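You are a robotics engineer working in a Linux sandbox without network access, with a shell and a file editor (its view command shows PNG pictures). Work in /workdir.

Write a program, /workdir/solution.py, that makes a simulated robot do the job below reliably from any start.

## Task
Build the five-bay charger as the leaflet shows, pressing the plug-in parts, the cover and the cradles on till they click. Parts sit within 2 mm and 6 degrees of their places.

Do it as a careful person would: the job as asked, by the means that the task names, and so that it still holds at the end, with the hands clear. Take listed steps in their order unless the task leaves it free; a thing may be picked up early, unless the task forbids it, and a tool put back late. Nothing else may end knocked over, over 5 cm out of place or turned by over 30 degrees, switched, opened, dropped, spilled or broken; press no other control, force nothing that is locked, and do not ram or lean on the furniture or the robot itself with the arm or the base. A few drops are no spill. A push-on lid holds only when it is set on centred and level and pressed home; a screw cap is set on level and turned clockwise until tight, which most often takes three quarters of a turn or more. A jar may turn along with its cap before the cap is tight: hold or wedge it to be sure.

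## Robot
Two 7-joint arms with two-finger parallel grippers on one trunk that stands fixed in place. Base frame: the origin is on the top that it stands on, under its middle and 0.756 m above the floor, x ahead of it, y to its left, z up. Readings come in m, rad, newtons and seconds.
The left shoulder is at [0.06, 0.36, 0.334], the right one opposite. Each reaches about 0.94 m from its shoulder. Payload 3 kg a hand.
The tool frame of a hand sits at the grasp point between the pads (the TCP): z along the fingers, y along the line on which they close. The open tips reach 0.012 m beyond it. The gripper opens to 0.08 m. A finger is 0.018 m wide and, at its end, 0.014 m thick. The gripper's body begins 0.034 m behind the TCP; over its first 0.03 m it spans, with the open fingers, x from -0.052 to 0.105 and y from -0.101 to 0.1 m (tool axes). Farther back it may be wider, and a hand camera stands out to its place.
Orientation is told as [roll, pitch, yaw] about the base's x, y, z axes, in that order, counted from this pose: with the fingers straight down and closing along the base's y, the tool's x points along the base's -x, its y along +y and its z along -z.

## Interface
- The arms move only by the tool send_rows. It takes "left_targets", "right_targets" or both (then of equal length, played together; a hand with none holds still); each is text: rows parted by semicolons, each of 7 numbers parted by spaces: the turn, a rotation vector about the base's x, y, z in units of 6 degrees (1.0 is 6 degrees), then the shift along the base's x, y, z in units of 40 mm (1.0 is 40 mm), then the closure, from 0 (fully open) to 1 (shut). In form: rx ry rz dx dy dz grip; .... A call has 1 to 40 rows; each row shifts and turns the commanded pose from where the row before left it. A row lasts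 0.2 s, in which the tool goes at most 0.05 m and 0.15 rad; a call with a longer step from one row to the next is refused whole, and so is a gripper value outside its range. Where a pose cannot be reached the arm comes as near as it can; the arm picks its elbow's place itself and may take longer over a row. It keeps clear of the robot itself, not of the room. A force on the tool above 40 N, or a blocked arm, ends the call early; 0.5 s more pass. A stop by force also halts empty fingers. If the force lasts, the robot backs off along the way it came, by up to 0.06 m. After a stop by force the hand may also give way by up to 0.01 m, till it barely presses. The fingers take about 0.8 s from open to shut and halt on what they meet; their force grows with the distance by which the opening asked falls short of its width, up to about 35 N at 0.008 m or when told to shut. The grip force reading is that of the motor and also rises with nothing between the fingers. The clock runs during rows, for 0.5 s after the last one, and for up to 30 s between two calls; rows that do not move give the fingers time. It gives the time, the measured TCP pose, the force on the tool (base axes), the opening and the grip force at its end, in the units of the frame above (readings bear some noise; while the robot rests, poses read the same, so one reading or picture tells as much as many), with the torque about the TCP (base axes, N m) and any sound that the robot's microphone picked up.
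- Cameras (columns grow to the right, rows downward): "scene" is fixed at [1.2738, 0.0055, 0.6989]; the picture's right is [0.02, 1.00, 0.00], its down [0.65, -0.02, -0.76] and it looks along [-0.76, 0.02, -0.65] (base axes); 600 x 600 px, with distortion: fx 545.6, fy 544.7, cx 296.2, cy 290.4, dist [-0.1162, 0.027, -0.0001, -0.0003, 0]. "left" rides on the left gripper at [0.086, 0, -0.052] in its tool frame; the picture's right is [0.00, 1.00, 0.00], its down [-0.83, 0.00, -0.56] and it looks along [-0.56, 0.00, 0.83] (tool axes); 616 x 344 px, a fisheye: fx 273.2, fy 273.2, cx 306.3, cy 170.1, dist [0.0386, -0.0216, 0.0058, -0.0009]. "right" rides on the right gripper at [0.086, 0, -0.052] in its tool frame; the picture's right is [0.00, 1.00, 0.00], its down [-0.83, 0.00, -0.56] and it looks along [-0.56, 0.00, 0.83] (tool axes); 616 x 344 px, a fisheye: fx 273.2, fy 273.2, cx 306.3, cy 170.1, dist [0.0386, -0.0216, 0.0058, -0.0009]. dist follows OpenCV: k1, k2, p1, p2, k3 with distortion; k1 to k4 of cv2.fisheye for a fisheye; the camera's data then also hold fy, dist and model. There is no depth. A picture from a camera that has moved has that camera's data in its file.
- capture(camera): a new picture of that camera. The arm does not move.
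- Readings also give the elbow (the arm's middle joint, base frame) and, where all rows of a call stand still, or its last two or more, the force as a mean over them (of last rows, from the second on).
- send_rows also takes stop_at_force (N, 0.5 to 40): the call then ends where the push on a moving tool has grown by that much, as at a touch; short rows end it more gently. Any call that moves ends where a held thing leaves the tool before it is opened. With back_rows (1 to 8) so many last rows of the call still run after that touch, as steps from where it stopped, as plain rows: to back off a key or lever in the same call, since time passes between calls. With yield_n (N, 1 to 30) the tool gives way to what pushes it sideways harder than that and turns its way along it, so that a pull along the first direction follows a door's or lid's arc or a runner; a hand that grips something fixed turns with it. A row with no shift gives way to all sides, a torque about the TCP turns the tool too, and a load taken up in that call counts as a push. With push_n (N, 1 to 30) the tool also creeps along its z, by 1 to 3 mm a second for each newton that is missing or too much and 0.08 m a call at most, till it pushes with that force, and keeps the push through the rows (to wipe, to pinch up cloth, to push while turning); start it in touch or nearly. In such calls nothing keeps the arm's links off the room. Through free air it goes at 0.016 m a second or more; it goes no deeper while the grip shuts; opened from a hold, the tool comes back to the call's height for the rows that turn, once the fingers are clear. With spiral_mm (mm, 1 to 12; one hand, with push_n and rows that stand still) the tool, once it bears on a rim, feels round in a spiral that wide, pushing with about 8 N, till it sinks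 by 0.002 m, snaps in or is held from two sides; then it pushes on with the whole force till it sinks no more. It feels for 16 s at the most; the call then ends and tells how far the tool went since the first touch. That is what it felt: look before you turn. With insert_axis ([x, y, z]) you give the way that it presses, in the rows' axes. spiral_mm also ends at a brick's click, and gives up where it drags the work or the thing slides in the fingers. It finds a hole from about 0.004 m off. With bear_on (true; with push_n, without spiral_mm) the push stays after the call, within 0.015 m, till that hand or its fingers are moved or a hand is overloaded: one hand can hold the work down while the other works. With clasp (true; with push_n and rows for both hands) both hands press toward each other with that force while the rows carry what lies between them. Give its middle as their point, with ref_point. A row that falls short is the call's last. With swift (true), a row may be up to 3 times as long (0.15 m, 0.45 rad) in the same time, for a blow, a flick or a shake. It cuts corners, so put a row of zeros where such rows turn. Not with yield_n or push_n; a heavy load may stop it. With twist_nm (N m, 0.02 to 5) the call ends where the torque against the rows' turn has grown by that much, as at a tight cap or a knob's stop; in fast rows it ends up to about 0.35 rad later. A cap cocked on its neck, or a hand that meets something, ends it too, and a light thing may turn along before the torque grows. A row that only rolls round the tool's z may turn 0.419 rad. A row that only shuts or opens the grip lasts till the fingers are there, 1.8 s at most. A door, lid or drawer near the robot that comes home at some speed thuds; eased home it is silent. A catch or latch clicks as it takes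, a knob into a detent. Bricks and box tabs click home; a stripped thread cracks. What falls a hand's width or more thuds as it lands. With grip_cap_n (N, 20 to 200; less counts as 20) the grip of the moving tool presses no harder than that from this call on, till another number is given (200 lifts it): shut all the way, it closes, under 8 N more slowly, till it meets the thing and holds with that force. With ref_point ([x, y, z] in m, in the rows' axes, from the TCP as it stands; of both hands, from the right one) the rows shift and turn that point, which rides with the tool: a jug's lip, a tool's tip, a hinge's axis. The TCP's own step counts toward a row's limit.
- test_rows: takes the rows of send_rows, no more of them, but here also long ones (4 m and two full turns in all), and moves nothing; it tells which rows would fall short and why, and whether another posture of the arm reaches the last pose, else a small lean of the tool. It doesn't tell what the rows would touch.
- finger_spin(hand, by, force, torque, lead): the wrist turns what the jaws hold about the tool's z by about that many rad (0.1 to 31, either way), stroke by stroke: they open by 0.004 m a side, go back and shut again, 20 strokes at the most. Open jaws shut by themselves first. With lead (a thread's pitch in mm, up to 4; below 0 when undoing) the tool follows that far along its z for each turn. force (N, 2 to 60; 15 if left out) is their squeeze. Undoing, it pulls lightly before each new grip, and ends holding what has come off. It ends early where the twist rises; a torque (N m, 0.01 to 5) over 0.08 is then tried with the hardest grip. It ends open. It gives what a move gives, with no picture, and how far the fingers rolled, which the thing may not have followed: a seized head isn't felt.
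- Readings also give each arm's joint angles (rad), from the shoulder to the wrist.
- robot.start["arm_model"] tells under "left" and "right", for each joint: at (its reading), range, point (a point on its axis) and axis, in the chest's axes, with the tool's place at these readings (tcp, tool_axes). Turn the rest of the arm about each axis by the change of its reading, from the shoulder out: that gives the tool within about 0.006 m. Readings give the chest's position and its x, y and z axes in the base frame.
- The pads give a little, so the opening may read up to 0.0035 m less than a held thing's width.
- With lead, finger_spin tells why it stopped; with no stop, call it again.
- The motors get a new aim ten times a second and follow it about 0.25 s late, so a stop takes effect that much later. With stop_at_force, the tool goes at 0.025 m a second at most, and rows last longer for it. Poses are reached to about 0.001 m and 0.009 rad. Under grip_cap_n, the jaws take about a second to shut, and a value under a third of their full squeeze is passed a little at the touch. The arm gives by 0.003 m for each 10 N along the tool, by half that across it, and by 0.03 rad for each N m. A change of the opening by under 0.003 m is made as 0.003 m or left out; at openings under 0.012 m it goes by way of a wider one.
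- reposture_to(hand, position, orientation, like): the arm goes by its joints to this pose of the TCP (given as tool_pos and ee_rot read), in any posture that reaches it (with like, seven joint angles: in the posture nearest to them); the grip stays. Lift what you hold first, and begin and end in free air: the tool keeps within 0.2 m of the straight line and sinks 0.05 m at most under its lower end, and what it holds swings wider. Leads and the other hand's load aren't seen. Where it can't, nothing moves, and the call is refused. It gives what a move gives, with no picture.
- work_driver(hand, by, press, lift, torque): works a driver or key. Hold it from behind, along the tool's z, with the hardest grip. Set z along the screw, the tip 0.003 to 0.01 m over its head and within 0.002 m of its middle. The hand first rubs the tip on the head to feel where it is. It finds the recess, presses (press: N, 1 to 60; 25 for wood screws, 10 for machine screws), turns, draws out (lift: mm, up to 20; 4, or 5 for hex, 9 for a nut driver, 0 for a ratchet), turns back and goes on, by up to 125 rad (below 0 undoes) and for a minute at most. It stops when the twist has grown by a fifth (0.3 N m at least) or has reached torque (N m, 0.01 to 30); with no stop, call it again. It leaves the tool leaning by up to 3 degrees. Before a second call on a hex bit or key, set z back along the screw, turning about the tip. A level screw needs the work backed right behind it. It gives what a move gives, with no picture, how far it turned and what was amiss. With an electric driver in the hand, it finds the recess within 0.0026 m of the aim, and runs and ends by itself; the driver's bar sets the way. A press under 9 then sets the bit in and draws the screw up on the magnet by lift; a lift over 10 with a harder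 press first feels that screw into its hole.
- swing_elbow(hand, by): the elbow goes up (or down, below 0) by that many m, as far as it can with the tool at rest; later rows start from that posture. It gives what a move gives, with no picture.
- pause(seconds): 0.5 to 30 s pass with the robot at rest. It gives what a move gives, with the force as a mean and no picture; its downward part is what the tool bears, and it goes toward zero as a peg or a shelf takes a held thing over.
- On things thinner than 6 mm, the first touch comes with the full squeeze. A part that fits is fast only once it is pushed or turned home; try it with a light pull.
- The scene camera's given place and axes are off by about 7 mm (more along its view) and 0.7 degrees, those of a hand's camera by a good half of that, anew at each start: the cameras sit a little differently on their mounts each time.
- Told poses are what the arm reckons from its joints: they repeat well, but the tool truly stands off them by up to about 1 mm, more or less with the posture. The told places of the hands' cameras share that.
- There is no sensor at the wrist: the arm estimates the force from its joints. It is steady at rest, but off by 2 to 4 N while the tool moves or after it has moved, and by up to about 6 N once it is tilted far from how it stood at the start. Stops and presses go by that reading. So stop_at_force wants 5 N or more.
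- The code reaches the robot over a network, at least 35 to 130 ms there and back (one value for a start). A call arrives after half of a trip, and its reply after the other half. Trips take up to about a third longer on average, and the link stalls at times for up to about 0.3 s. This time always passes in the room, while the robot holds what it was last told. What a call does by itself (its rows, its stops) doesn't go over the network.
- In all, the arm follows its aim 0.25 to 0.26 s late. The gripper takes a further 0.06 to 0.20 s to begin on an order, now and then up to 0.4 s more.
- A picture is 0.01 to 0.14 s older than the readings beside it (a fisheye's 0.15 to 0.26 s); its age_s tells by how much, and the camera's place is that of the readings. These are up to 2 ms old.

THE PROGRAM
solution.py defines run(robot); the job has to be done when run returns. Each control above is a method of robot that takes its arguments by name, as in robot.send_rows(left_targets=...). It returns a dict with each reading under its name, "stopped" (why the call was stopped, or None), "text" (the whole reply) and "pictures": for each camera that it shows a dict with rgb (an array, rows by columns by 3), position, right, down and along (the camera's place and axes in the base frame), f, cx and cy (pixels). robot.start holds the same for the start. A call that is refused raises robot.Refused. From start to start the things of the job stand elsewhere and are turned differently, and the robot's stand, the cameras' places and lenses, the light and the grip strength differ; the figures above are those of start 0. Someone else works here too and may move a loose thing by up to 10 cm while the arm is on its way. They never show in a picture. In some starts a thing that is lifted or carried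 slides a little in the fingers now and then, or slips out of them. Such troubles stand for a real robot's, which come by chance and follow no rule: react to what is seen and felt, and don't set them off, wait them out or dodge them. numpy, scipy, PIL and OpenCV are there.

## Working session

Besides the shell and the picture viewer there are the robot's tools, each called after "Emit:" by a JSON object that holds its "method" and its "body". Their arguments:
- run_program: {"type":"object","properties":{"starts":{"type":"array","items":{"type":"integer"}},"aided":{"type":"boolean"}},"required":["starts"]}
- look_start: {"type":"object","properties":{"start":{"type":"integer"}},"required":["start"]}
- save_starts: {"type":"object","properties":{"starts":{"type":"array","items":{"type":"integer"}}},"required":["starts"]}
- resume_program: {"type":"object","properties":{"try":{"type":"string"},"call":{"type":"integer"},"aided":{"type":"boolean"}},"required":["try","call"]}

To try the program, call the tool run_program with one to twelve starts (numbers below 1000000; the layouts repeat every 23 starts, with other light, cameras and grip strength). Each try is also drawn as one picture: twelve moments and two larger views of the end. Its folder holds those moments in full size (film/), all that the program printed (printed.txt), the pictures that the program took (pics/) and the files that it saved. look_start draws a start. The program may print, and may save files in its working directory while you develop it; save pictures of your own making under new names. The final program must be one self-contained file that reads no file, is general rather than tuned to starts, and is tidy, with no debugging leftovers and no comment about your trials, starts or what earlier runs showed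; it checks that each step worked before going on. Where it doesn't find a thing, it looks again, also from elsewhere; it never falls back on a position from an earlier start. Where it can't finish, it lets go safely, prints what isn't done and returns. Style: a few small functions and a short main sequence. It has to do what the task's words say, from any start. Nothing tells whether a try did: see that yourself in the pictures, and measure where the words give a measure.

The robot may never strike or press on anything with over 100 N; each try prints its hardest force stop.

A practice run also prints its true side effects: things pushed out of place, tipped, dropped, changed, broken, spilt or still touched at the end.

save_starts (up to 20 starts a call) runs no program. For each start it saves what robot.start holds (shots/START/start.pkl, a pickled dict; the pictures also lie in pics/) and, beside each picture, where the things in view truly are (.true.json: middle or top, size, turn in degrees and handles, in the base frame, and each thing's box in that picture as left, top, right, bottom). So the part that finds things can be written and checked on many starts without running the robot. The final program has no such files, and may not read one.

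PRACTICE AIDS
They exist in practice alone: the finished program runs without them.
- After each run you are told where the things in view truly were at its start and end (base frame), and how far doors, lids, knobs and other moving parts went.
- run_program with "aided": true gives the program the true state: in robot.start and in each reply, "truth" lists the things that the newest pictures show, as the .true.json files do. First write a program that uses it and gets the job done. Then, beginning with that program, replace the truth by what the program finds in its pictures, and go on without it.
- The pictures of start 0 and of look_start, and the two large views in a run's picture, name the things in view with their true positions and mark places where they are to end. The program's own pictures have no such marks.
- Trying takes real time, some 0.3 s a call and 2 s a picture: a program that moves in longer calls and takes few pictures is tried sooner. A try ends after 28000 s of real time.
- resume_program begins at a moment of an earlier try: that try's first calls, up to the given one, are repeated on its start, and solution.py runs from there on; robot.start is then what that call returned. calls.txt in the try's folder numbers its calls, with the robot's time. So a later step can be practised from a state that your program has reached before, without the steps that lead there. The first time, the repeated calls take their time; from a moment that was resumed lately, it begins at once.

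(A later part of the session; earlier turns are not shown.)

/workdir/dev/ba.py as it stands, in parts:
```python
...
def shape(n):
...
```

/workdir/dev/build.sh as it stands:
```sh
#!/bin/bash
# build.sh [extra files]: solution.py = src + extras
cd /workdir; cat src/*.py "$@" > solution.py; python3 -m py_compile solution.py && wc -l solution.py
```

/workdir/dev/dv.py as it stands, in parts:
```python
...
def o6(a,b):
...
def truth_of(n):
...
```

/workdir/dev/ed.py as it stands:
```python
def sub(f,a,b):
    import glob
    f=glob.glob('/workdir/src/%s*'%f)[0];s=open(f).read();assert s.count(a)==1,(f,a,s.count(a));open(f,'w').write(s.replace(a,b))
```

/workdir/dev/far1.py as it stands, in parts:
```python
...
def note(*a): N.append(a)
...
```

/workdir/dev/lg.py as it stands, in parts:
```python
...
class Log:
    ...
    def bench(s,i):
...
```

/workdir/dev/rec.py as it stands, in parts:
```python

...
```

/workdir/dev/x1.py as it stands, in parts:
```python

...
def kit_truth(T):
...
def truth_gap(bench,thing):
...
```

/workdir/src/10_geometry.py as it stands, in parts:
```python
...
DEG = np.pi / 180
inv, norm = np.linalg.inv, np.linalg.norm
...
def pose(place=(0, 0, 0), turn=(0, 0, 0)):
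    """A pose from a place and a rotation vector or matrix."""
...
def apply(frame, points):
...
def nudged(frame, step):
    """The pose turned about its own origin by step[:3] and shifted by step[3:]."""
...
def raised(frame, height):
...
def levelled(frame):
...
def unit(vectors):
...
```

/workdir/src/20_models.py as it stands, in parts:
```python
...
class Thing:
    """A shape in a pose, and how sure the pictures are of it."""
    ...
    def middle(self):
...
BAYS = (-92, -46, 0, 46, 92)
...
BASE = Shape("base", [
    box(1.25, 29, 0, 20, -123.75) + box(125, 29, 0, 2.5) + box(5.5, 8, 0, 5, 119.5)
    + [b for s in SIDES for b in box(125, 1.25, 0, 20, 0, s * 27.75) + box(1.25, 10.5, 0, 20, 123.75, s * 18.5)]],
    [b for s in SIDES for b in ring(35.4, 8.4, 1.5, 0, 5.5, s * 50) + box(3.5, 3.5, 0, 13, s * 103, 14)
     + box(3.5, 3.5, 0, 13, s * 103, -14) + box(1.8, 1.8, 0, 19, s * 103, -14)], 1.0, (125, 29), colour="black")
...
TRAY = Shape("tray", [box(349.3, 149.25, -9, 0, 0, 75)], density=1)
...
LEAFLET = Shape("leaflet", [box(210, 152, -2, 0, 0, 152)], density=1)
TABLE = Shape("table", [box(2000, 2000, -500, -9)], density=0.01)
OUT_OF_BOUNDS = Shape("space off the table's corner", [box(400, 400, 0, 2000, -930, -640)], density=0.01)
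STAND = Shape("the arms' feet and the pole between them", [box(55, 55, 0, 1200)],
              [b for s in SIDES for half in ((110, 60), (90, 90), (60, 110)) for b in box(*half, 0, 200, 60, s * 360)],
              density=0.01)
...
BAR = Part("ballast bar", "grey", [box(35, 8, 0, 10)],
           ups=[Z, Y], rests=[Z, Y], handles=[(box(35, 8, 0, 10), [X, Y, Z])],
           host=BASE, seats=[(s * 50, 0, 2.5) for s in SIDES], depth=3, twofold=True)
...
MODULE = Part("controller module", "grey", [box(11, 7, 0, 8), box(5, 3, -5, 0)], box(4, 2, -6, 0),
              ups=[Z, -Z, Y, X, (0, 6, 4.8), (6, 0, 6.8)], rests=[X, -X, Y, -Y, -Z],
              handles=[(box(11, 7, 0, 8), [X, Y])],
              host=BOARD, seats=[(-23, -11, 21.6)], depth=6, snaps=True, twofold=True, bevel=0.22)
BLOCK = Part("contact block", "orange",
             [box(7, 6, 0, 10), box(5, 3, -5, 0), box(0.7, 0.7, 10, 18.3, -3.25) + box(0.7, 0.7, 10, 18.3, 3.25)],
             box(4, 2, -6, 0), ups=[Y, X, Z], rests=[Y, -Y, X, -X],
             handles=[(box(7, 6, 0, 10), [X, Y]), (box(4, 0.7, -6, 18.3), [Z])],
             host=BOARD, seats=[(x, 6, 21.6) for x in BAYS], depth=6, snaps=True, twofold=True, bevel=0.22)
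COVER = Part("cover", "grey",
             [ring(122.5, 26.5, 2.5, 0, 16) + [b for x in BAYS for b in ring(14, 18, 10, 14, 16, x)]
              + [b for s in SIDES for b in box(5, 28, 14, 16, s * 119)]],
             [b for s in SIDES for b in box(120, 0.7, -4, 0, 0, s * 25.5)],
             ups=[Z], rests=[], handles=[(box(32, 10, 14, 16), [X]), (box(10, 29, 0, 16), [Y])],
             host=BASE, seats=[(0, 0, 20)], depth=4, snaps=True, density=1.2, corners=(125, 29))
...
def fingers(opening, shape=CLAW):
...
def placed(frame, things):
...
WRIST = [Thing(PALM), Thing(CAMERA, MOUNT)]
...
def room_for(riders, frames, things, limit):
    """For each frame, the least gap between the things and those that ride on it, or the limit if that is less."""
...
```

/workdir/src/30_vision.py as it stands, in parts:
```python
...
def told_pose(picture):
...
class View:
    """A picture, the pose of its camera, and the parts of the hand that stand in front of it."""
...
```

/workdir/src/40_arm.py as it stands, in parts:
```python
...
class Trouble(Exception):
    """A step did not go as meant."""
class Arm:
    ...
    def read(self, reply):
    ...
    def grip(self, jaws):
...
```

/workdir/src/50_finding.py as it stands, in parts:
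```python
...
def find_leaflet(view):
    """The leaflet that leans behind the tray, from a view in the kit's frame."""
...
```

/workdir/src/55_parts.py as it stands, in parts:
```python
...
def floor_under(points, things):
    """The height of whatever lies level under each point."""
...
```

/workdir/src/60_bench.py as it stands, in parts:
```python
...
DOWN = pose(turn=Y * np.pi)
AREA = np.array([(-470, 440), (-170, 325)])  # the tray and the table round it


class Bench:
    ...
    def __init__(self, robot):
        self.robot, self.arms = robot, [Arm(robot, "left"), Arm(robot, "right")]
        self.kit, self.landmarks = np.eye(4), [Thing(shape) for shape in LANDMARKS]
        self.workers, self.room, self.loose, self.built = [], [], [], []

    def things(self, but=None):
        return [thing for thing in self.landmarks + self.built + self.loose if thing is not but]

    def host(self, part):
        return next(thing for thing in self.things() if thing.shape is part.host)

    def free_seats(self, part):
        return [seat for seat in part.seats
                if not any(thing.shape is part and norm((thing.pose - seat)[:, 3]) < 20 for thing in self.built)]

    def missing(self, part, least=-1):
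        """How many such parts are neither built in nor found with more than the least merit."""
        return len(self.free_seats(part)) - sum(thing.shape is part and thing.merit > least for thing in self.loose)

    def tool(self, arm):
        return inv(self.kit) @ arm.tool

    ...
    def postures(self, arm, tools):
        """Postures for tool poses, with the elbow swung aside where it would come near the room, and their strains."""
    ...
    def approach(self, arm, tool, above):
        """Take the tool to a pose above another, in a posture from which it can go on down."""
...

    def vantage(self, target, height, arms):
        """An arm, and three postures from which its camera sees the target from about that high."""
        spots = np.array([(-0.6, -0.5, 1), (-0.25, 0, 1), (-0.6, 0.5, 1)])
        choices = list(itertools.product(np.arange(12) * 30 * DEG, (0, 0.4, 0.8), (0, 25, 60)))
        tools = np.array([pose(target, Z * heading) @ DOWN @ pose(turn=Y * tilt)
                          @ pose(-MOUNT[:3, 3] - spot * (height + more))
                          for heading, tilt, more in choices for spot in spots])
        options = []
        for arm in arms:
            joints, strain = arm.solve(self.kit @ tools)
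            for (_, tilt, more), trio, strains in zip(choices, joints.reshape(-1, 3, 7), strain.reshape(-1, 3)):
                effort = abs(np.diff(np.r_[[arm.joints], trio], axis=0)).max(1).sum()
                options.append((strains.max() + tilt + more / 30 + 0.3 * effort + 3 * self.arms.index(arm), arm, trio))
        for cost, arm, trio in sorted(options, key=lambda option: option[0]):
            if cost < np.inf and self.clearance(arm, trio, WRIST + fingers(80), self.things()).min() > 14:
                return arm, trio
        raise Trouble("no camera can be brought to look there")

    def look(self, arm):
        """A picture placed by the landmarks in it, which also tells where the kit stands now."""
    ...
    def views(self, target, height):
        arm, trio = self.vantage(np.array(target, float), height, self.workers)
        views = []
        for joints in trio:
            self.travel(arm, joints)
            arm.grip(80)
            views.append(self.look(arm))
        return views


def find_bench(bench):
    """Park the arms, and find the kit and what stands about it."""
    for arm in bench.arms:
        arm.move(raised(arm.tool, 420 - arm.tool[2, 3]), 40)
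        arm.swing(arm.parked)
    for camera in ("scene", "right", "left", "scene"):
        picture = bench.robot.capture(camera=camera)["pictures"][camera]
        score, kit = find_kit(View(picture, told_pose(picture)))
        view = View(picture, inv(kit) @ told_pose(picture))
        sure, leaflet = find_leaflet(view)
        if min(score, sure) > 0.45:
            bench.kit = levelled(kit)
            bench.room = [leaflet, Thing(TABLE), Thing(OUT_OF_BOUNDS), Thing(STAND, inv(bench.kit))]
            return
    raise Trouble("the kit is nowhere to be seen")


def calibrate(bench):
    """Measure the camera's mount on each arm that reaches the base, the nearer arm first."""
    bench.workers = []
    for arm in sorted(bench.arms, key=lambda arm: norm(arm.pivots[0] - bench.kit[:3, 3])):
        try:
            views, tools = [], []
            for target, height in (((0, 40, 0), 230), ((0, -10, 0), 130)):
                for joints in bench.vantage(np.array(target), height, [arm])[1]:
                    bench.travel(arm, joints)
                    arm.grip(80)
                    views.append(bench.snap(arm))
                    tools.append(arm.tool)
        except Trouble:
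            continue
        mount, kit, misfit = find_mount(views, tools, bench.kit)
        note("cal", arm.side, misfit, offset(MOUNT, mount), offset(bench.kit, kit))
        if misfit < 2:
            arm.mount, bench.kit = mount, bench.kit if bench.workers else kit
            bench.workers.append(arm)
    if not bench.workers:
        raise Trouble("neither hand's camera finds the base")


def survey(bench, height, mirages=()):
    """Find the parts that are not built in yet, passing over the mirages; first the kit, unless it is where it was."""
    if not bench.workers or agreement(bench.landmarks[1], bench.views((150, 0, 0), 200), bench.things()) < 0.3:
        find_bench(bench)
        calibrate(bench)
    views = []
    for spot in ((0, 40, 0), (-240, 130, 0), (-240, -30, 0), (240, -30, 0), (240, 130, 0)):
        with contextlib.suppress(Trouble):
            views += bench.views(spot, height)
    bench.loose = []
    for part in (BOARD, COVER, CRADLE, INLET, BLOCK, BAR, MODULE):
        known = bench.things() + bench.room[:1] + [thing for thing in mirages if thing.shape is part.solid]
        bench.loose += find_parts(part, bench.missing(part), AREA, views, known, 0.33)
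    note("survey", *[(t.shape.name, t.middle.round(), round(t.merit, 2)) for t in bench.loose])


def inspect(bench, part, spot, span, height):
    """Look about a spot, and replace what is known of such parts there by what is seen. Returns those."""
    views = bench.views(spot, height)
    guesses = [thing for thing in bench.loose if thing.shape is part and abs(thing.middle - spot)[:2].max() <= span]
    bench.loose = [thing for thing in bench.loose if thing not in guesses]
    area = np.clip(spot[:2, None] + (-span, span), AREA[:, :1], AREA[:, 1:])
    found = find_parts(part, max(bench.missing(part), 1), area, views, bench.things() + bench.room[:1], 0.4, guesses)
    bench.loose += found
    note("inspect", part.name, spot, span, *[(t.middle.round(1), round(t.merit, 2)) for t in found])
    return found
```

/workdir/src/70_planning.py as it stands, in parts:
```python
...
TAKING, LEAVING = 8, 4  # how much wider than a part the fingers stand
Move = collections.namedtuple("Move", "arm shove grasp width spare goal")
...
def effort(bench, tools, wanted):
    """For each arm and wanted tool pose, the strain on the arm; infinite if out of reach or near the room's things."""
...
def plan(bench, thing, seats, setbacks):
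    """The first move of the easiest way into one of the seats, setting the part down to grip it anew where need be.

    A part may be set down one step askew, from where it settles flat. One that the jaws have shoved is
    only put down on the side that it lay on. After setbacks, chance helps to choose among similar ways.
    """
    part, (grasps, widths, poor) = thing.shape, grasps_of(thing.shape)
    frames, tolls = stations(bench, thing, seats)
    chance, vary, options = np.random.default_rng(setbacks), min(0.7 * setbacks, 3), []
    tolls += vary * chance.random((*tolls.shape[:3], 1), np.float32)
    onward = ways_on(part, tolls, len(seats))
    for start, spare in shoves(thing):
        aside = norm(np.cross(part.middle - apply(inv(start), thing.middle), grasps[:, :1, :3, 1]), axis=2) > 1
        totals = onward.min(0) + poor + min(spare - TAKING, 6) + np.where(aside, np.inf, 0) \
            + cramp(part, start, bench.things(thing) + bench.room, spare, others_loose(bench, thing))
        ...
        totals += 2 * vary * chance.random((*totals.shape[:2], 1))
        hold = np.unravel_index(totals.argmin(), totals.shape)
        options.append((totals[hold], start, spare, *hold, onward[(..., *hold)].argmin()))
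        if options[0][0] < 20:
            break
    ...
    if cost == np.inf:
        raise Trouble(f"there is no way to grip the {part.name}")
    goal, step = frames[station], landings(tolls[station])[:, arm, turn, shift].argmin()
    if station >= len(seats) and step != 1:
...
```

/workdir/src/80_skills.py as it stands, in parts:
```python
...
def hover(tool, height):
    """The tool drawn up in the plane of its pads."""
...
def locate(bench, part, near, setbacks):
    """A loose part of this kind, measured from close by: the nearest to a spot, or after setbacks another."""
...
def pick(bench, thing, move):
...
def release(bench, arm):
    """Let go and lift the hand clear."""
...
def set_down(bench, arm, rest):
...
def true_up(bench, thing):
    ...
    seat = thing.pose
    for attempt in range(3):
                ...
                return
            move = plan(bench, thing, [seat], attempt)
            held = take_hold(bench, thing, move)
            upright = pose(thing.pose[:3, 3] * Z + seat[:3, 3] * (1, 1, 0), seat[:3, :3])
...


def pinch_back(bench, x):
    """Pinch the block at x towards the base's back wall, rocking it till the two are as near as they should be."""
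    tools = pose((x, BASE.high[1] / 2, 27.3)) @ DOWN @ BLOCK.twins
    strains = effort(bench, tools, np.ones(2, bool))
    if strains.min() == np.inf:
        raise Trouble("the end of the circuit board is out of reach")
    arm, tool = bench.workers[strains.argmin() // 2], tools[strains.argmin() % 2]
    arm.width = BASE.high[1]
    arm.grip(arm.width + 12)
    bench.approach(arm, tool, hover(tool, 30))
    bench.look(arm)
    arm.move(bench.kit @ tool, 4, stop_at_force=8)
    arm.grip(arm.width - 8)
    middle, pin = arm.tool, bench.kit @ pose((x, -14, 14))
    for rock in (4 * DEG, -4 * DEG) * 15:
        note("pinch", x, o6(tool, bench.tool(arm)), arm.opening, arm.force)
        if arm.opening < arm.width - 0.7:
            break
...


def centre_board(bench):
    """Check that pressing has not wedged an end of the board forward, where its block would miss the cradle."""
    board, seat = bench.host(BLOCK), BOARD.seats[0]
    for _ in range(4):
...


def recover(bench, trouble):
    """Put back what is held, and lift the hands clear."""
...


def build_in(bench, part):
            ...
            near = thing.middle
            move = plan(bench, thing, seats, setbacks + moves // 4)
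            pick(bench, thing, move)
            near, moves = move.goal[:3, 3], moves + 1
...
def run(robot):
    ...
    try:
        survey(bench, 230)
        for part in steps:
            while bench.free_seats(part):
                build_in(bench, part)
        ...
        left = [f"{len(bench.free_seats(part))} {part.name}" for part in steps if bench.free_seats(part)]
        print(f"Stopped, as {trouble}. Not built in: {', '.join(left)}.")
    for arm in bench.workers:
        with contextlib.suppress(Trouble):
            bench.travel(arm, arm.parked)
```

```bash
cd /workdir && cat > /tmp/e1.py <<'E'
exec(open('/workdir/dev/ed.py').read())
sub('60','''AREA = np.array([(-470, 440), (-170, 325)])  # the tray and the table round it
''','''HALF_TURNS = np.array([pose(), pose(turn=Z * np.pi)])
''')
sub('60','''        self.workers, self.room, self.loose, self.built = [], [], [], []

''','''        self.workers, self.room, self.loose, self.built = [], [], [], []
        self.home = None  # where the kit belongs, if it has been drawn nearer

    @property
    def drawn(self):
        """How far the tray has been drawn back along its length."""
        return 0 if self.home is None else (inv(self.kit) @ self.home)[0, 3]

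    @property
    def area(self):
        """The tray and the table round it."""
        return np.array([(-470, 440 + self.drawn), (-170, 325)])

    def reach_to(self, point):
        """The distance of a point from the nearer shoulder."""
        return min(norm(apply(self.kit, point) - arm.pivots[0]) for arm in self.workers)

''')
sub('60','''    def vantage(self, target, height, arms):''','''    def vantage(self, target, height, arms, tilts=(0, 0.4, 0.8), extras=(0, 25, 60)):''')
sub('60','''np.arange(12) * 30 * DEG, (0, 0.4, 0.8), (0, 25, 60)))''','''np.arange(12) * 30 * DEG, tilts, extras))''')
sub('60','''                effort = abs(np.diff(np.r_[[arm.joints], trio], axis=0)).max(1).sum()
                options.append((strains.max() + tilt + more / 30 + 0.3 * effort + 3 * self.arms.index(arm), arm, trio))
''','''                way = 0.3 * abs(np.diff(np.r_[[arm.joints], trio], axis=0)).max(1).sum()
                options.append((strains.max() + abs(tilt) + more / 30 + way + 3 * self.arms.index(arm), arm, trio))
''')
sub('60','''        arm, trio = self.vantage(np.array(target, float), height, self.workers)
''','''        """Three pictures of a target from about that high, or from farther off if no arm gets so near."""
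        try:
            arm, trio = self.vantage(target, height, self.workers)
        except Trouble:
            arm, trio = self.vantage(target, height, self.workers, (-0.7, 0.8, 1), range(30, 271, 60))
''')
sub('60','bench.vantage(np.array(target), height, [arm])','bench.vantage(target, height, [arm])')
sub('60','''        view = View(picture, inv(kit) @ told_pose(picture))
        sure, leaflet = find_leaflet(view)
        if min(score, sure) > 0.45:
            bench.kit = levelled(kit)
            bench.room = [leaflet, Thing(TABLE), Thing(OUT_OF_BOUNDS), Thing(STAND, inv(bench.kit))]
''','''        home = pose(X * bench.drawn)
        sure, leaflet = find_leaflet(View(picture, inv(kit @ home) @ told_pose(picture)))
        if min(score, sure) > 0.45:
            bench.kit = levelled(kit)
            bench.room = placed(home, [leaflet, Thing(TABLE), Thing(OUT_OF_BOUNDS)]) + [Thing(STAND, inv(bench.kit))]
''')
sub('60','''    views = []
    for spot in ((0, 40, 0), (-240, 130, 0), (-240, -30, 0), (240, -30, 0), (240, 130, 0)):
''','''    views, spots = [], [(0, 40, 0), (-240, 130, 0), (-240, -30, 0), (240, -30, 0), (240, 130, 0)]
    for spot in spots + [(260 + bench.drawn, 70, 0)] * int(bench.drawn > 50):
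''')
sub('60','bench.missing(part), AREA, views','bench.missing(part), bench.area, views')
sub('60','AREA[:, :1], AREA[:, 1:])','bench.area[:, :1], bench.area[:, 1:])')
sub('70','''setting the part down to grip it anew where need be.

''','''setting the part down to grip it anew where need be.

''')
sub('70','''After setbacks, chance helps to choose among similar ways.
''','''After setbacks, chance helps to choose among similar ways.
    Returns None if there is no way.
''')
sub('70','''        raise Trouble(f"there is no way to grip the {part.name}")
''','''        return None
''')
open('/workdir/src/70_planning.py','a').write('''

def plan_stroke(bench, cover, thing):
    """A move that holds the cover by one end and dips the other over a thing, and how far that can be drawn in."""
    things, width = [other for other in bench.things(thing) if other is not cover] + bench.room, 2 * COVER.high[1]
    foot, options = (*thing.middle[:2], floor_under(thing.middle[None], [Thing(TRAY)])[0] + 1), []
    for arm, end, tilt, flip in itertools.product(bench.workers, HALF_TURNS, range(10, 60, 10), HALF_TURNS):
        way = unit((thing.middle - apply(inv(bench.kit), arm.pivots[0])) * (1, 1, 0))
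        grasp = end @ pose((-108, 0, 9), -Y * tilt * DEG) @ DOWN @ flip
        dipped = pose(foot, Z * np.arctan2(way[1], way[0])) @ pose(X * 20, Y * 15 * DEG) @ pose((-120, 0, 4)) @ end
        frames, hand = np.array([pose(-way * by) @ dipped for by in range(0, 200, 10)]), WRIST + fingers(width + TAKING)
        steps = np.cumprod(room_for([Thing(COVER)] + placed(grasp, hand), frames, things, 1) > 0.5).sum() - 1
        tools = np.array([cover.pose, dipped, frames[steps]]) @ grasp
        cost = bench.postures(arm, tools)[1].sum() - steps / 2
        if steps > 3 and cost < np.inf and room_for(hand, tools[:1], things, 2)[0] > 1:
            options.append((cost, Move(arm, pose(), grasp, width, TAKING, dipped), -10 * steps * way))
    if not options:
        raise Trouble(f"the {thing.shape.name} lies out of reach")
    note("stroke", *[(round(o[0], 1), o[1].arm.side, o[1].grasp[:3, 2], o[2]) for o in sorted(options, key=lambda o: o[0])[:3]])
    return min(options, key=lambda option: option[0])[1:]
''')
sub('80','''            move = plan(bench, thing, [seat], attempt)
''','''            if not (move := plan(bench, thing, [seat], attempt)):
                break
''')
sub('80','''def pinch_back(bench, x):
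    """Pinch the block at x towards the base's back wall, rocking it till the two are as near as they should be."""
    tools = pose((x, BASE.high[1] / 2, 27.3)) @ DOWN @ BLOCK.twins
    strains = effort(bench, tools, np.ones(2, bool))
    if strains.min() == np.inf:
        raise Trouble("the end of the circuit board is out of reach")
    arm, tool = bench.workers[strains.argmin() // 2], tools[strains.argmin() % 2]
    arm.width = BASE.high[1]
    arm.grip(arm.width + 12)
    bench.approach(arm, tool, hover(tool, 30))
    bench.look(arm)
    arm.move(bench.kit @ tool, 4, stop_at_force=8)
    arm.grip(arm.width - 8)
''','''def straddle(bench, tools, strains, width):
    """Bring the fingers round so much of the base's width, at the tool pose of least strain. Returns the arm."""
    if strains.min() == np.inf:
        raise Trouble("neither hand can get at the base")
    arm, tool = bench.workers[strains.argmin() // len(tools)], tools[strains.argmin() % len(tools)]
    arm.width = width
    arm.grip(width + 12)
    bench.approach(arm, tool, hover(tool, 30))
    bench.look(arm)
    arm.move(bench.kit @ tool, 4, stop_at_force=8)
    return arm


def pinch_back(bench, x):
    """Pinch the block at x towards the base's back wall, rocking it till the two are as near as they should be."""
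    tools = pose((x, BASE.high[1] / 2, 27.3)) @ DOWN @ HALF_TURNS
    arm = straddle(bench, tools, effort(bench, tools, np.ones(2, bool)), BASE.high[1])
    arm.grip(arm.width - 8)
''')
sub('80','o6(tool, bench.tool(arm)), arm.opening, arm.force)\n        if arm.opening <','bench.tool(arm)[:3, 3], arm.opening, arm.force)\n        if arm.opening <')
sub('80','''def recover(bench, trouble):''','''def slide_tray(bench, goal):
    """Slide the tray to a pose in the robot's frame by the base, which stands between its stops, and survey anew."""
    tools = np.array([pose((x, 0, 16)) @ DOWN @ flip for x in BAYS[1:-1] for flip in HALF_TURNS])
    for _ in range(3):
        try:
            free = room_for(WRIST + fingers(70), tools, bench.things(), 2) > 1
            strains = effort(bench, tools, free) + effort(bench, inv(bench.kit) @ goal @ tools, free)
            arm = straddle(bench, tools, strains, 2 * BASE.high[1])
            arm.grip(0)
            held = bench.tool(arm)
            arm.move(goal @ held, 5, stop_at_force=35)
            note("slid", o6(goal @ held, arm.tool), arm.opening, arm.force)
            bench.kit = levelled(arm.tool @ inv(held))
            release(bench, arm)
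        except Trouble as trouble:
            recover(bench, trouble)
        bench.workers = []
        survey(bench, 230)
        note("tray", o6(goal, bench.kit))
        if norm((goal - bench.kit)[:2, 3]) < 20:
            return
    print("The tray could not be slid to its place.")


def draw_tray_near(bench):
    """If the tray's far end is out of reach, draw the tray back along its length as far as there is room."""
    if bench.reach_to((TRAY.high[0], TRAY.middle[1], 0)) > 950:
        frames, bench.home = np.array([pose(-X * by) for by in range(0, 200, 10)]), bench.kit
        free = np.cumprod(room_for([Thing(TRAY, pose(Z * 20))], frames, bench.room, 6) > 5).sum()
        slide_tray(bench, bench.kit @ frames[max(free - 1, 0)])


def put_tray_back(bench):
    if bench.drawn > 20:
        slide_tray(bench, bench.home)


def rake_in(bench, thing):
    """Draw a part that is too far off to be gripped nearer, with the end of the loose cover. Returns where to."""
    if bench.reach_to(thing.middle) < 880 or thing.shape.radius > 100 or not bench.free_seats(COVER):
        raise Trouble(f"there is no way to grip the {thing.shape.name}")
    cover = locate(bench, COVER, TRAY.middle, 0)
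    move, stroke = plan_stroke(bench, cover, thing)
    arm, tool = move.arm, move.goal @ move.grasp
    pick(bench, cover, move)
    bench.approach(arm, tool, raised(tool, 35))
    arm.move(bench.kit @ tool, 4, stop_at_force=8)
    note("dipped", o6(tool, bench.tool(arm)), arm.force, truth_gap(bench, placed(bench.tool(arm), arm.load)[0]))
    arm.move(bench.kit @ pose(stroke) @ tool, 5, stop_at_force=12)
    note("raked", o6(tool, bench.tool(arm)), arm.force)
    thing.pose = pose(stroke * (1 - 15 / norm(stroke))) @ thing.pose
    arm.move(raised(arm.tool, 35), 6)
    set_down(bench, arm, arm.source)
    return thing.middle


def recover(bench, trouble):''')
sub('80','''            move = plan(bench, thing, seats, setbacks + moves // 4)
''','''            if not (move := plan(bench, thing, seats, setbacks + moves // 4)):
                near, moves = rake_in(bench, thing), moves + 3
                continue
''')
sub('80','''        survey(bench, 230)
        for part in steps:''','''        survey(bench, 230)
        draw_tray_near(bench)
        for part in steps:''')
sub('80','''                centre_board(bench)
''','''                centre_board(bench)
                put_tray_back(bench)
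''')
sub('80','''Not built in: {', '.join(left)}.")
''','''Not built in: {', '.join(left)}.")
        with contextlib.suppress(Trouble):
            put_tray_back(bench)
''')
sub('80','''    thing.pose = pose(stroke * (1 - 15 / norm(stroke))) @ thing.pose
''','''    bench.loose = [other for other in bench.loose if norm(other.middle - thing.middle) > 10]
''')
sub('80','''    return thing.middle


def recover''','''    return thing.middle + stroke


def recover''')
E
python3 /tmp/e1.py && export OMP_NUM_THREADS=1 OPENBLAS_NUM_THREADS=1 && cat > dev/far3.py <<'E'
exec(open('/workdir/dev/lg.py').read())
L=Log('028_start86');k=[k for k in L.V if len(L.V[k]['loose'])>=16][0];b=L.bench(k);far=kit_truth(truth_of(2317));leaf=b.room[0].pose
b.kit=far;b.room[-1]=Thing(STAND,inv(far))
def slide_tray(bench,goal):
    print('goal',o6(bench.kit,goal))
    tools = np.array([pose((x, 0, 16)) @ DOWN @ flip for x in BAYS[1:-1] for flip in HALF_TURNS])
    free = room_for(WRIST + fingers(70), tools, bench.things(), 2) > 1
    print(free,effort(bench, tools, free) + effort(bench, inv(bench.kit) @ goal @ tools, free));bench.kit=goal
draw_tray_near(b);pull=b.drawn;print(pull)
b.room=[Thing(LEAFLET,pose(X*pull)@leaf),Thing(TABLE),Thing(OUT_OF_BOUNDS,pose(X*pull)),Thing(STAND,inv(b.kit))]
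th=[t for t in b.loose if t.middle[0]>360][0];th.pose=pose(X*pull)@th.pose
cv=[t for t in b.loose if t.shape is COVER][0]
t=time.time();m,s=plan_stroke(b,cv,th);print(time.time()-t,s,th.middle+s)
for a in range(0,360,45):
    t2=Thing(BLOCK,nudged(pose(s*0.92)@th.pose,np.r_[0,0,a*DEG,0,0,0]));b.loose=[t for t in b.loose if t.shape not in(BLOCK,MODULE,BAR)]+[t2]
    print(a,b.reach_to(t2.middle),plan(b,t2,[x@w for x in BLOCK.seats[-1:] for w in BLOCK.twins],0) is not None)
E
timeout 550 python3 dev/far3.py
```

```text
goal [   0.      0.      0.   -164.95  -41.13    0.  ]
[ True  True  True  True  True  True] [[0.01 0.01 0.   0.   0.   0.  ]
 [2.   2.   2.53 2.54  inf  inf]]
169.9999999999999
  stroke (np.float64(-8.2), 'right', array([ 0.64,  0.  , -0.77]), array([-178.24,  -25.12,    0.  ])) (np.float64(-8.1), 'right', array([ 0.5 ,  0.  , -0.87]), array([-178.24,  -25.12,    0.  ])) (np.float64(7.2), 'left', array([ 0.64,  0.  , -0.77]), array([-33.53,  21.82,   0.  ]))
1.1904871463775635 [-178.24  -25.12    0.  ] [370.77  53.3   -2.97]
  plan 26.48 right 24.3 [  4.5   0.  -10. ] twist 0 tilt [40, 40, 40] [-205.33  176.92    6.  ] [0. 1. 0.]
0 931.8123483971801 True
  plan 25.48 right 24.3 [  4.5   0.  -10. ] twist 0 tilt [30, 30, 30] [-205.33  176.92    6.  ] [0. 1. 0.]
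45 927.5175610722896 True
  plan 18.14 right 14.0 [ -4.5   0.  -16. ] twist 0 tilt [30, 60, 50] [180.    44.48   8.95] [0.   0.17 0.98]
90 923.8287686159033 True
  plan 16.51 right 14.0 [ -4.5   0.  -16. ] twist 0 tilt [30, 60, 50] [180.    44.48   8.95] [0.   0.17 0.98]
135 922.9230884558442 True
  plan 25.99 right 14.0 [  3.   0. -12.] twist 3 tilt [40, 40, 30] [-203.29  174.3     5.89] [-0.    0.98  0.17]
180 925.3382588691358 True
  plan 26.23 right 24.3 [  4.5   0.  -10. ] twist 0 tilt [30, 30, 30] [-205.33  176.92    6.  ] [0. 1. 0.]
225 929.6431142405902 True
  plan 21.39 right 14.0 [  3.   0. -12.] twist 0 tilt [40, 40, 40] [-203.08  185.33    6.  ] [0. 1. 0.]
270 933.3089264707884 True
  plan 21.78 right 14.0 [  0.   0. -13.] twist 0 tilt [30, 30, 30] [-203.08  185.33    6.  ] [0. 1. 0.]
315 934.2045379613384 True
```

```bash
cd /workdir; bash dev/build.sh dev/x1.py dev/rec.py; cat dev/n.sh
```

```text
1615 solution.py
# n.sh run from to : compact notes
sed -E 's/; the commanded pose[^"'"'"']*('"'"'s line, as far along as the tool got)?//; s/the force on the tool changed by as much as was asked/FORCE/; s/it sank and bears again, or is held from two sides/sank/; s/the (left|right) tool went since the first touch/went/; s/stopped in row ([0-9]+) \((l|r)[a-z]+ hand\)/stop \1/; s/contact |controller |circuit //g' runs/$1/notes.txt | sed 's/array(//g; s/np.float64(//g; s/)//g; s/  */ /g; s/\[ /[/g; s/ \]/]/g; s/\. / /g; s/\([ \[-]\)0\./\1./g' | awk -F'[][]' -v a=${2:-0} -v b=${3:-99999} '$2>=a && $2<=b' | grep -v survey | cut -c1-${4:-330}
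```

Emit:
{"method": "run_program", "body": {"starts": [2317,2340], "aided": true}}

```text
start 2317: the program ran to its end; ended at 1618 s after 972 calls; force stops 1, the hardest at 146 N; side effects: none; picture: runs/035_start2317/film.png
truly, at the start (base frame, m): power inlet middle [0.467, -0.267, 0.011], turned 29.0 degrees; ballast bar middle [0.464, -0.024, 0.009], turned -146.0 degrees; ballast bar middle [0.845, 0.108, 0.009], turned -86.0 degrees; charger circuit board middle [0.649, -0.049, 0.016], turned 14.0 degrees; contact block middle [0.826, -0.165, 0.01], turned -139.0 degrees; contact block middle [0.889, 0.02, 0.01], turned 55.0 degrees; contact block middle [1.021, 0.028, 0.001], turned -13.0 degrees; contact block middle [0.838, -0.027, 0.01], turned -166.0 degrees; contact block middle [0.807, -0.058, 0.01], turned -30.0 degrees; controller module middle [0.964, 0.084, 0.011], turned 130.0 degrees; charger cover middle [0.629, 0.032, 0.018], turned 14.0 degrees; charger cradle middle [0.503, -0.205, 0.019], turned 14.0 degrees; charger cradle middle [0.434, -0.195, 0.019], turned -111.0 degrees; charger cradle middle [0.371, -0.238, 0.019], turned 14.0 degrees; charger cradle middle [0.764, -0.203, 0.016], turned 142.0 degrees; charger cradle middle [0.328, -0.088, 0.019], turned -114.0 degrees
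truly, at the end (base frame, m): power inlet middle [0.71, -0.133, 0.011], turned -11.0 degrees; ballast bar middle [0.333, -0.044, 0.009], turned -150.0 degrees; ballast bar middle [0.722, 0.064, 0.009], turned -90.0 degrees; charger circuit board middle [0.517, -0.08, 0.016], turned 10.0 degrees; contact block middle [0.751, -0.185, 0.01], turned -129.0 degrees; contact block middle [0.76, -0.026, 0.01], turned 51.0 degrees; contact block middle [1.021, 0.028, 0.001], turned -13.0 degrees; contact block middle [0.706, -0.069, 0.01], turned -170.0 degrees; contact block middle [0.673, -0.099, 0.01], turned -33.0 degrees; controller module middle [0.839, 0.032, 0.011], turned 126.0 degrees; charger cover middle [0.502, 0.002, 0.018], turned 10.0 degrees; charger cradle middle [0.36, -0.228, 0.019], turned 11.0 degrees; charger cradle middle [0.293, -0.213, 0.019], turned -114.0 degrees; charger cradle middle [0.227, -0.253, 0.019], turned 11.0 degrees; charger cradle middle [0.742, -0.219, 0.016], turned -170.0 degrees; charger cradle middle [0.194, -0.099, 0.019], turned -118.0 degrees
Setback: there is no clear way for the right arm.
Setback: the power inlet no longer lies where it was.
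Setback: the power inlet no longer lies where it was.
Setback: the power inlet no longer lies where it was.
Setback: the power inlet does not go into its seat.
Setback: the fingers missed the power inlet.
Setback: the power inlet is not home.
Setback: the fingers missed the power inlet.
Setback: the power inlet no longer lies where it was.
Setback: the power inlet no longer lies where it was.
Setback: the power inlet no longer lies where it was.
Setback: the power inlet no longer lies where it was.
Stopped, as a power inlet could not be built in. Not built in: 1 power inlet, 2 ballast bar, 1 circuit board, 1 controller module, 5 contact block, 1 cover, 5 cradle.
The tray could not be slid to its place.

start 2340: the program ran to its end; ended at 1059 s after 650 calls; force stops 2, the hardest at 47 N; side effects: none; picture: runs/035_start2340/film.png
truly, at the start (base frame, m): power inlet middle [0.467, -0.267, 0.011], turned 29.0 degrees; ballast bar middle [0.464, -0.024, 0.009], turned -146.0 degrees; ballast bar middle [0.845, 0.108, 0.009], turned -86.0 degrees; charger circuit board middle [0.649, -0.049, 0.016], turned 14.0 degrees; contact block middle [0.826, -0.165, 0.01], turned -139.0 degrees; contact block middle [0.889, 0.02, 0.01], turned 55.0 degrees; contact block middle [1.021, 0.028, 0.001], turned -13.0 degrees; contact block middle [0.838, -0.027, 0.01], turned -166.0 degrees; contact block middle [0.807, -0.058, 0.01], turned -30.0 degrees; controller module middle [0.964, 0.084, 0.011], turned 130.0 degrees; charger cover middle [0.629, 0.032, 0.018], turned 14.0 degrees; charger cradle middle [0.503, -0.205, 0.019], turned 14.0 degrees; charger cradle middle [0.434, -0.195, 0.019], turned -111.0 degrees; charger cradle middle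 [0.371, -0.238, 0.019], turned 14.0 degrees; charger cradle middle [0.764, -0.203, 0.016], turned 142.0 degrees; charger cradle middle [0.328, -0.088, 0.019], turned -114.0 degrees
truly, at the end (base frame, m): power inlet middle [0.461, -0.283, 0.006], turned 22.0 degrees; ballast bar middle [0.344, -0.044, 0.009], turned -149.0 degrees; ballast bar middle [0.731, 0.068, 0.009], turned -90.0 degrees; charger circuit board middle [0.528, -0.079, 0.016], turned 11.0 degrees; contact block middle [0.766, -0.182, 0.01], turned -136.0 degrees; contact block middle [0.77, -0.022, 0.01], turned 52.0 degrees; contact block middle [1.021, 0.028, 0.001], turned -13.0 degrees; contact block middle [0.716, -0.066, 0.01], turned -169.0 degrees; contact block middle [0.684, -0.096, 0.01], turned -33.0 degrees; controller module middle [0.849, 0.038, 0.011], turned 126.0 degrees; charger cover middle [0.511, 0.003, 0.018], turned 11.0 degrees; charger cradle middle [0.372, -0.228, 0.019], turned 11.0 degrees; charger cradle middle [0.304, -0.214, 0.019], turned -113.0 degrees; charger cradle middle [0.239, -0.255, 0.019], turned 11.0 degrees; charger cradle middle [0.742, -0.217, 0.016], turned -169.0 degrees; charger cradle middle [0.204, -0.101, 0.019], turned -118.0 degrees
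Setback: there is no clear way for the right arm.
Setback: the power inlet no longer lies where it was.
Setback: there is no clear way for the right arm.
Setback: the power inlet no longer lies where it was.
Setback: there is no clear way for the right arm.
Setback: there is no clear way for the right arm.
Setback: there is no clear way for the right arm.
Setback: the power inlet no longer lies where it was.
Setback: there is no clear way for the right arm.
Stopped, as a power inlet could not be built in. Not built in: 1 power inlet, 2 ballast bar, 1 circuit board, 1 controller module, 5 contact block, 1 cover, 5 cradle.
The tray could not be slid to its place.
```

```bash
cd /workdir && bash dev/n.sh 035_start2317 0 1000 260 | grep -v "inspect\|last look" | head -90; echo; bash dev/n.sh 035_start2340 0 1000 260 | grep  "TEXT\|slid\|tray\|cal\|TROUB"
```

```text
[18] cal right .67 [0 -.01 .01 3.52 -.49 -2.01] [0 0 -.01 .83 10 -2.32]
[35] cal left .53 [0 -0 0 -4.23 6.27 8.62] [0 0 0 .14 .69 -.37]
[77] slid [.19 -.78 -1.85 9.29 1.65 2.73] 58.0 [21.2 4.2 .4]
[98] cal right .86 [0 -.01 .01 .34 .62 .48] [0 0 -.01 3.42 13.59 -5.49]
[112] cal left 1.53 [0 -0 .01 .21 1.1 .31] [0 0 -.01 -9.12 -1.12 10.9]
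[151] tray [0 0 -4.51 11.01 5.74 -2.46]
[212] plan 13.29 right 14.0 [4.5 0 -14.] twist 0 tilt [50, 40, 30] [-279.74 180.45 1.05] [0 .17 .98]
[217] TROUBLE there is no clear way for the right arm
[226] plan 17.78 right 14.0 [0 0 -6.] twist 0 tilt [21, 20, 20] [160 187.25 11.] [0 -1 .]
[233] TROUBLE the power inlet no longer lies where it was
[248] plan 18.36 right 14.0 [0 0 -5.] twist 0 tilt [10, 10, 10] [160 187.25 11.] [0 -1 .]
[256] TROUBLE the power inlet no longer lies where it was
[317] plan 21.28 right 14.5 [0 0 -7.] twist 0 tilt [20, 20, 20] [-260 172.75 11.] [0 -1 .]
[329] gripped 14.5 14.2 [.48 .44 -.63] [-2.8 1 -.1]
[334] load [0 0 -0 -.78 .05 -1.16] .31 14.2 !!T[-7.9 .4 -9.3] -0 
[334] line [.1 -.03 .15 .22 .18 -13.36] .0
[336] load [0 0 .01 2.62 .2 7.15] .4 14.2 !!T[-7.7 .5 -1.9] -0 SLID
[336] line [.14 -.06 .17 .53 .25 6.87] .0
[338] set [.36 -.05 .4 -.35 .68 .01] [-.7 -1.4 -1.2]
[351] plan 14.65 right 14.0 [3 0 -11.] twist 0 tilt [30, 60, 50] [-260 180.52 1.05] [0 .17 .98]
[360] gripped 14.0 12.8 [.4 1.63 .06] [-.1 .9 1.2]
[368] load [-0 0 .02 0 .19 .] .17 12.8 !!T[-.6 -7.4 -7.6] 0 
[368] line [.1 .09 -.04 -.01 .28 -11.97] .31
[370] load [-0 0 .01 -.14 .08 -.2] .18 12.8 !!T[.3 -7.6 -7.2] 0 
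[370] line [.12 .02 .27 .93 .47 -.87] .32
[372] set [-.24 -.03 -.32 .9 .28 .26] [-1.4 -.4 2.4]
[382] plan 5.42 right 14.0 [1.5 0 -11.] twist 0 tilt [20, 20, 20] [120.9 0 5.] [0 0 1.]
[388] TROUBLE the power inlet no longer lies where it was
[399] plan 5.94 right 14.0 [1.5 0 -11.] twist 0 tilt [20, 20, 20] [120.9 0 5.] [0 0 1.]
[406] gripped 14.0 12.5 [-.89 .23 .37] [-.5 .2 2.1]
[411] load [0 -0 .02 -.21 .02 -.3] .26 12.5 !!T[-.7 5.6 -9.7] 1 
[411] line [.17 -.07 .17 -.71 .51 -12.44] .32
[413] load [-.01 0 0 .15 -.21 .19] .26 12.5 !!T[.3 5.1 -9.1] 1 
[413] line [-.35 .02 .24 -.04 -1.3 .4] .33
[415] load [-0 -0 .03 -.36 .09 -.51] .23 12.5 !!T[-.3 5.1 -9.7] 1 
[415] line [.12 -.25 -.24 .64 -.86 .13] .3
[417] load [-.02 -0 .02 -.16 -.03 -.24] .27 12.5 !!T[-.5 4.9 -9.6] 0 
[417] line [.41 .39 .23 -.32 .18 .43] .32
[418] TEXT ["stop 11: FORCE"]
[418] down [-.3 -.34 -.27 .61 .57 15.07] [0 .5 2.7] 
[419] TEXT ['went: [.001, -.0031, -.0003]']
[420] spiral [.13 -.48 -.88 1.31 -3.03 14.67] [.1 2.7 -.4]
[420] TROUBLE the power inlet does not go into its seat
[425] load [-.01 0 .03 -.28 .15 -.4] .29 12.5 !!T[-.3 4.3 -9.7] 0 
[425] line [-.12 .05 -0 -.22 -.37 -12.26] .93
[427] load [-.01 -0 .02 .04 .13 .06] .26 12.5 !!T[-.4 4.3 -9.1] 0 
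[427] line [-.08 .07 .08 -.37 -.36 .44] .0
[428] set [.09 -.05 -.08 -.32 .38 1.36] [-1.6 -.4 1.1]
[441] plan 7.66 right 14.0 [3 0 -12.] twist 0 tilt [30, 30, 30] [120.9 0 5.] [0 0 1.]
[448] TEXT ['stop 1: the force on the tool passed its limit at 146 N (the readings are from after the stop']
[448] gripped 14.0 .0 [-.88 -.16 .02] [.7 .5 1.1]
[448] TROUBLE the fingers missed the power inlet
[511] plan 7.26 right 14.0 [0 0 -8.] twist 0 tilt [0, 0, 0] [120.9 0 5.] [0 0 1.]
[519] gripped 14.0 12.8 [.48 -.61 .09] [-1.1 .1 2.]
[525] load [.01 -0 0 .4 .05 .57] .3 12.8 !!T[-.1 7.9 -9.3] -0 
[525] line [-.03 -.17 .26 -.71 -.61 -12.54] .23
[527] load [-.01 -0 0 .03 -.05 .04] .28 12.8 !!T[-.9 8.1 -8.2] -0 
[527] line [.18 -0 -.15 -.49 .43 .65] .2
[529] load [-0 -0 .01 -.01 -.01 -.02] .31 12.8 !!T[-1.4 8 -7.7] -0 
[529] line [-.25 .26 .66 -.33 .19 .5] .26
[530] TEXT ["stop 13: FORCE"]
[530] down [.07 -.25 -.49 1.36 .16 13.5] [-.2 .4 1.] 
[531] TEXT ['went: [.0045, -.002, -.0001]']
[532] spiral [.12 -.53 -1.17 5.96 -1.94 13.4] [-.7 -.5 .8]
[534] push [.1 -.42 -1.17 6.96 -1.14 13.2] [-.9 -.6 .9]
[547] SEATED power inlet [3.92 3.68 -4.96 .55 -.11 1.9] -.0
[547] TROUBLE the power inlet is not home
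[567] plan 8.5 right 14.0 [4.5 0 -14.] twist 0 tilt [40, 40, 40] [120.9 0 5.] [0 0 1.]
[577] gripped 14.0 .0 [-.61 -.61 .42] [-.6 1.4 1.]
[577] TROUBLE the fingers missed the power inlet
[590] plan 8.35 right 14.0 [-1.5 0 -11.] twist 0 tilt [20, 20, 20] [120.9 0 5.] [0 0 1.]
[598] TROUBLE the power inlet no longer lies where it was
[611] plan 8.01 right 14.0 [1.5 0 -11.] twist 0 tilt [20, 20, 20] [120.9 0 5.] [0 0 1.]
[619] TROUBLE the power inlet no longer lies where it was
[680] plan 7.38 right 14.0 [3 0 -12.] twist 0 tilt [30, 30, 30] [120.9 0 5.] [0 0 1.]
[688] TROUBLE the power inlet no longer lies where it was
[701] plan 7.28 right 14.0 [-1.5 0 -11.] twist 0 tilt [20, 20, 20] [120.9 0 5.] [0 0 1.]
[709] TROUBLE the power inlet no longer lies where it was
[718] TEXT ["stop 4: FORCE"]
[718] slid [-.4 .79 -3.46 -139.84 -30.68 7.75] 57.4 [5.2 -.4 -.4]
[739] cal right .59 [-0 -.01 0 3.52 -.8 -1.98] [0 0 -.01 1.62 11.22 -2.24]
[753] cal left .59 [0 -0 0 -4.33 6.57 8.57] [0 0 0 .36 .49 -.49]
[793] tray [0 0 -3.83 -143.49 -33.24 -1.1]
[804] TEXT ["stop 4: FORCE"]
[804] slid [-.16 .73 -3.62 -141.6 -35.19 -1.17] 57.7 [1.3 1.2 -.2]
[825] cal right .89 [0 -0 0 .27 .57 .45] [0 0 -0 3.77 13.3 -5.07]
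[839] cal left 1.23 [0 -0 .01 .21 .79 .19] [0 0 -0 -9.6 -.15 11.15]
[880] tray [0 0 -4.56 -142.05 -33.17 -2.05]
[891] TEXT ["stop 4: FORCE"]
[891] slid [-.24 1.12 -3.87 -139.39 -35.05 -3.17] 57.7 [-3 .1 .1]

[17] cal right .63 [-.01 -.01 .01 1.51 -3.66 -3.63] [0 0 -0 -.66 11.71 -9.84]
[34] cal left .6 [0 -0 -0 2.82 3.07 .31] [0 0 0 .18 -.35 -.23]
[76] slid [.44 -1.13 -2.07 11.33 2.55 4.98] 57.8 [27.3 6 1.1]
[98] cal right .83 [-.01 -.01 .01 .12 .37 1.26] [0 0 -.01 1.16 9 1.23]
[112] cal left .91 [-0 -0 -0 .3 -.2 .27] [0 0 0 -1.28 -7.34 4.88]
[151] tray [0 0 -3.37 11.75 7.81 -1.72]
[162] TROUBLE there is no clear way for the right arm
[178] TROUBLE the power inlet no longer lies where it was
[196] TROUBLE there is no clear way for the right arm
[262] TROUBLE the power inlet no longer lies where it was
[282] TROUBLE there is no clear way for the right arm
[295] TROUBLE there is no clear way for the right arm
[308] TROUBLE there is no clear way for the right arm
[374] TROUBLE the power inlet no longer lies where it was
[394] TROUBLE there is no clear way for the right arm
[401] TEXT ['stop 4: the force on the tool passed its limit at 44 N (the readings are from after the stop']
[401] slid [.45 -.19 -2.84 -137.17 -32.58 .81] 58.9 [15.2 1 .2]
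[423] cal right .58 [-.01 -.01 0 1.65 -3.93 -3.67] [0 0 -0 1.47 5.23 6.19]
[437] cal left .67 [0 -0 -0 2.79 3.11 .23] [0 0 -0 -.22 -.05 -.49]
[476] tray [0 0 -3.11 -136.01 -32.77 .09]
[487] TEXT ["stop 4: FORCE"]
[487] slid [-.31 -.19 -2.25 -130.17 -33.62 1.07] 58.9 [7.5 2.3 -.8]
[508] cal right .87 [-.01 -.01 .01 .18 .18 1.21] [0 0 -0 -2.49 15.82 -17.53]
[522] cal left .7 [0 -0 -0 .32 -.15 .34] [0 0 .01 -1.05 -7.75 4.61]
[561] tray [0 0 -2.77 -130.9 -28.26 -1.8]
[572] TEXT ['stop 4: the force on the tool passed its limit at 47 N (the readings are from after the stop']
[572] slid [-.06 .52 -2.59 -128.51 -29.22 -3.79] 58.1 [-.1 -1.2 .3]
[593] cal right .6 [-.01 -.01 .01 1.8 -3.76 -3.75] [0 0 -0 -1.96 12.32 -11.95]
[607] cal left .8 [0 -0 -0 2.67 2.88 -.06] [0 0 0 .75 -.43 -.4]
[646] tray [0 0 -2.8 -129.68 -31.45 .08]
```

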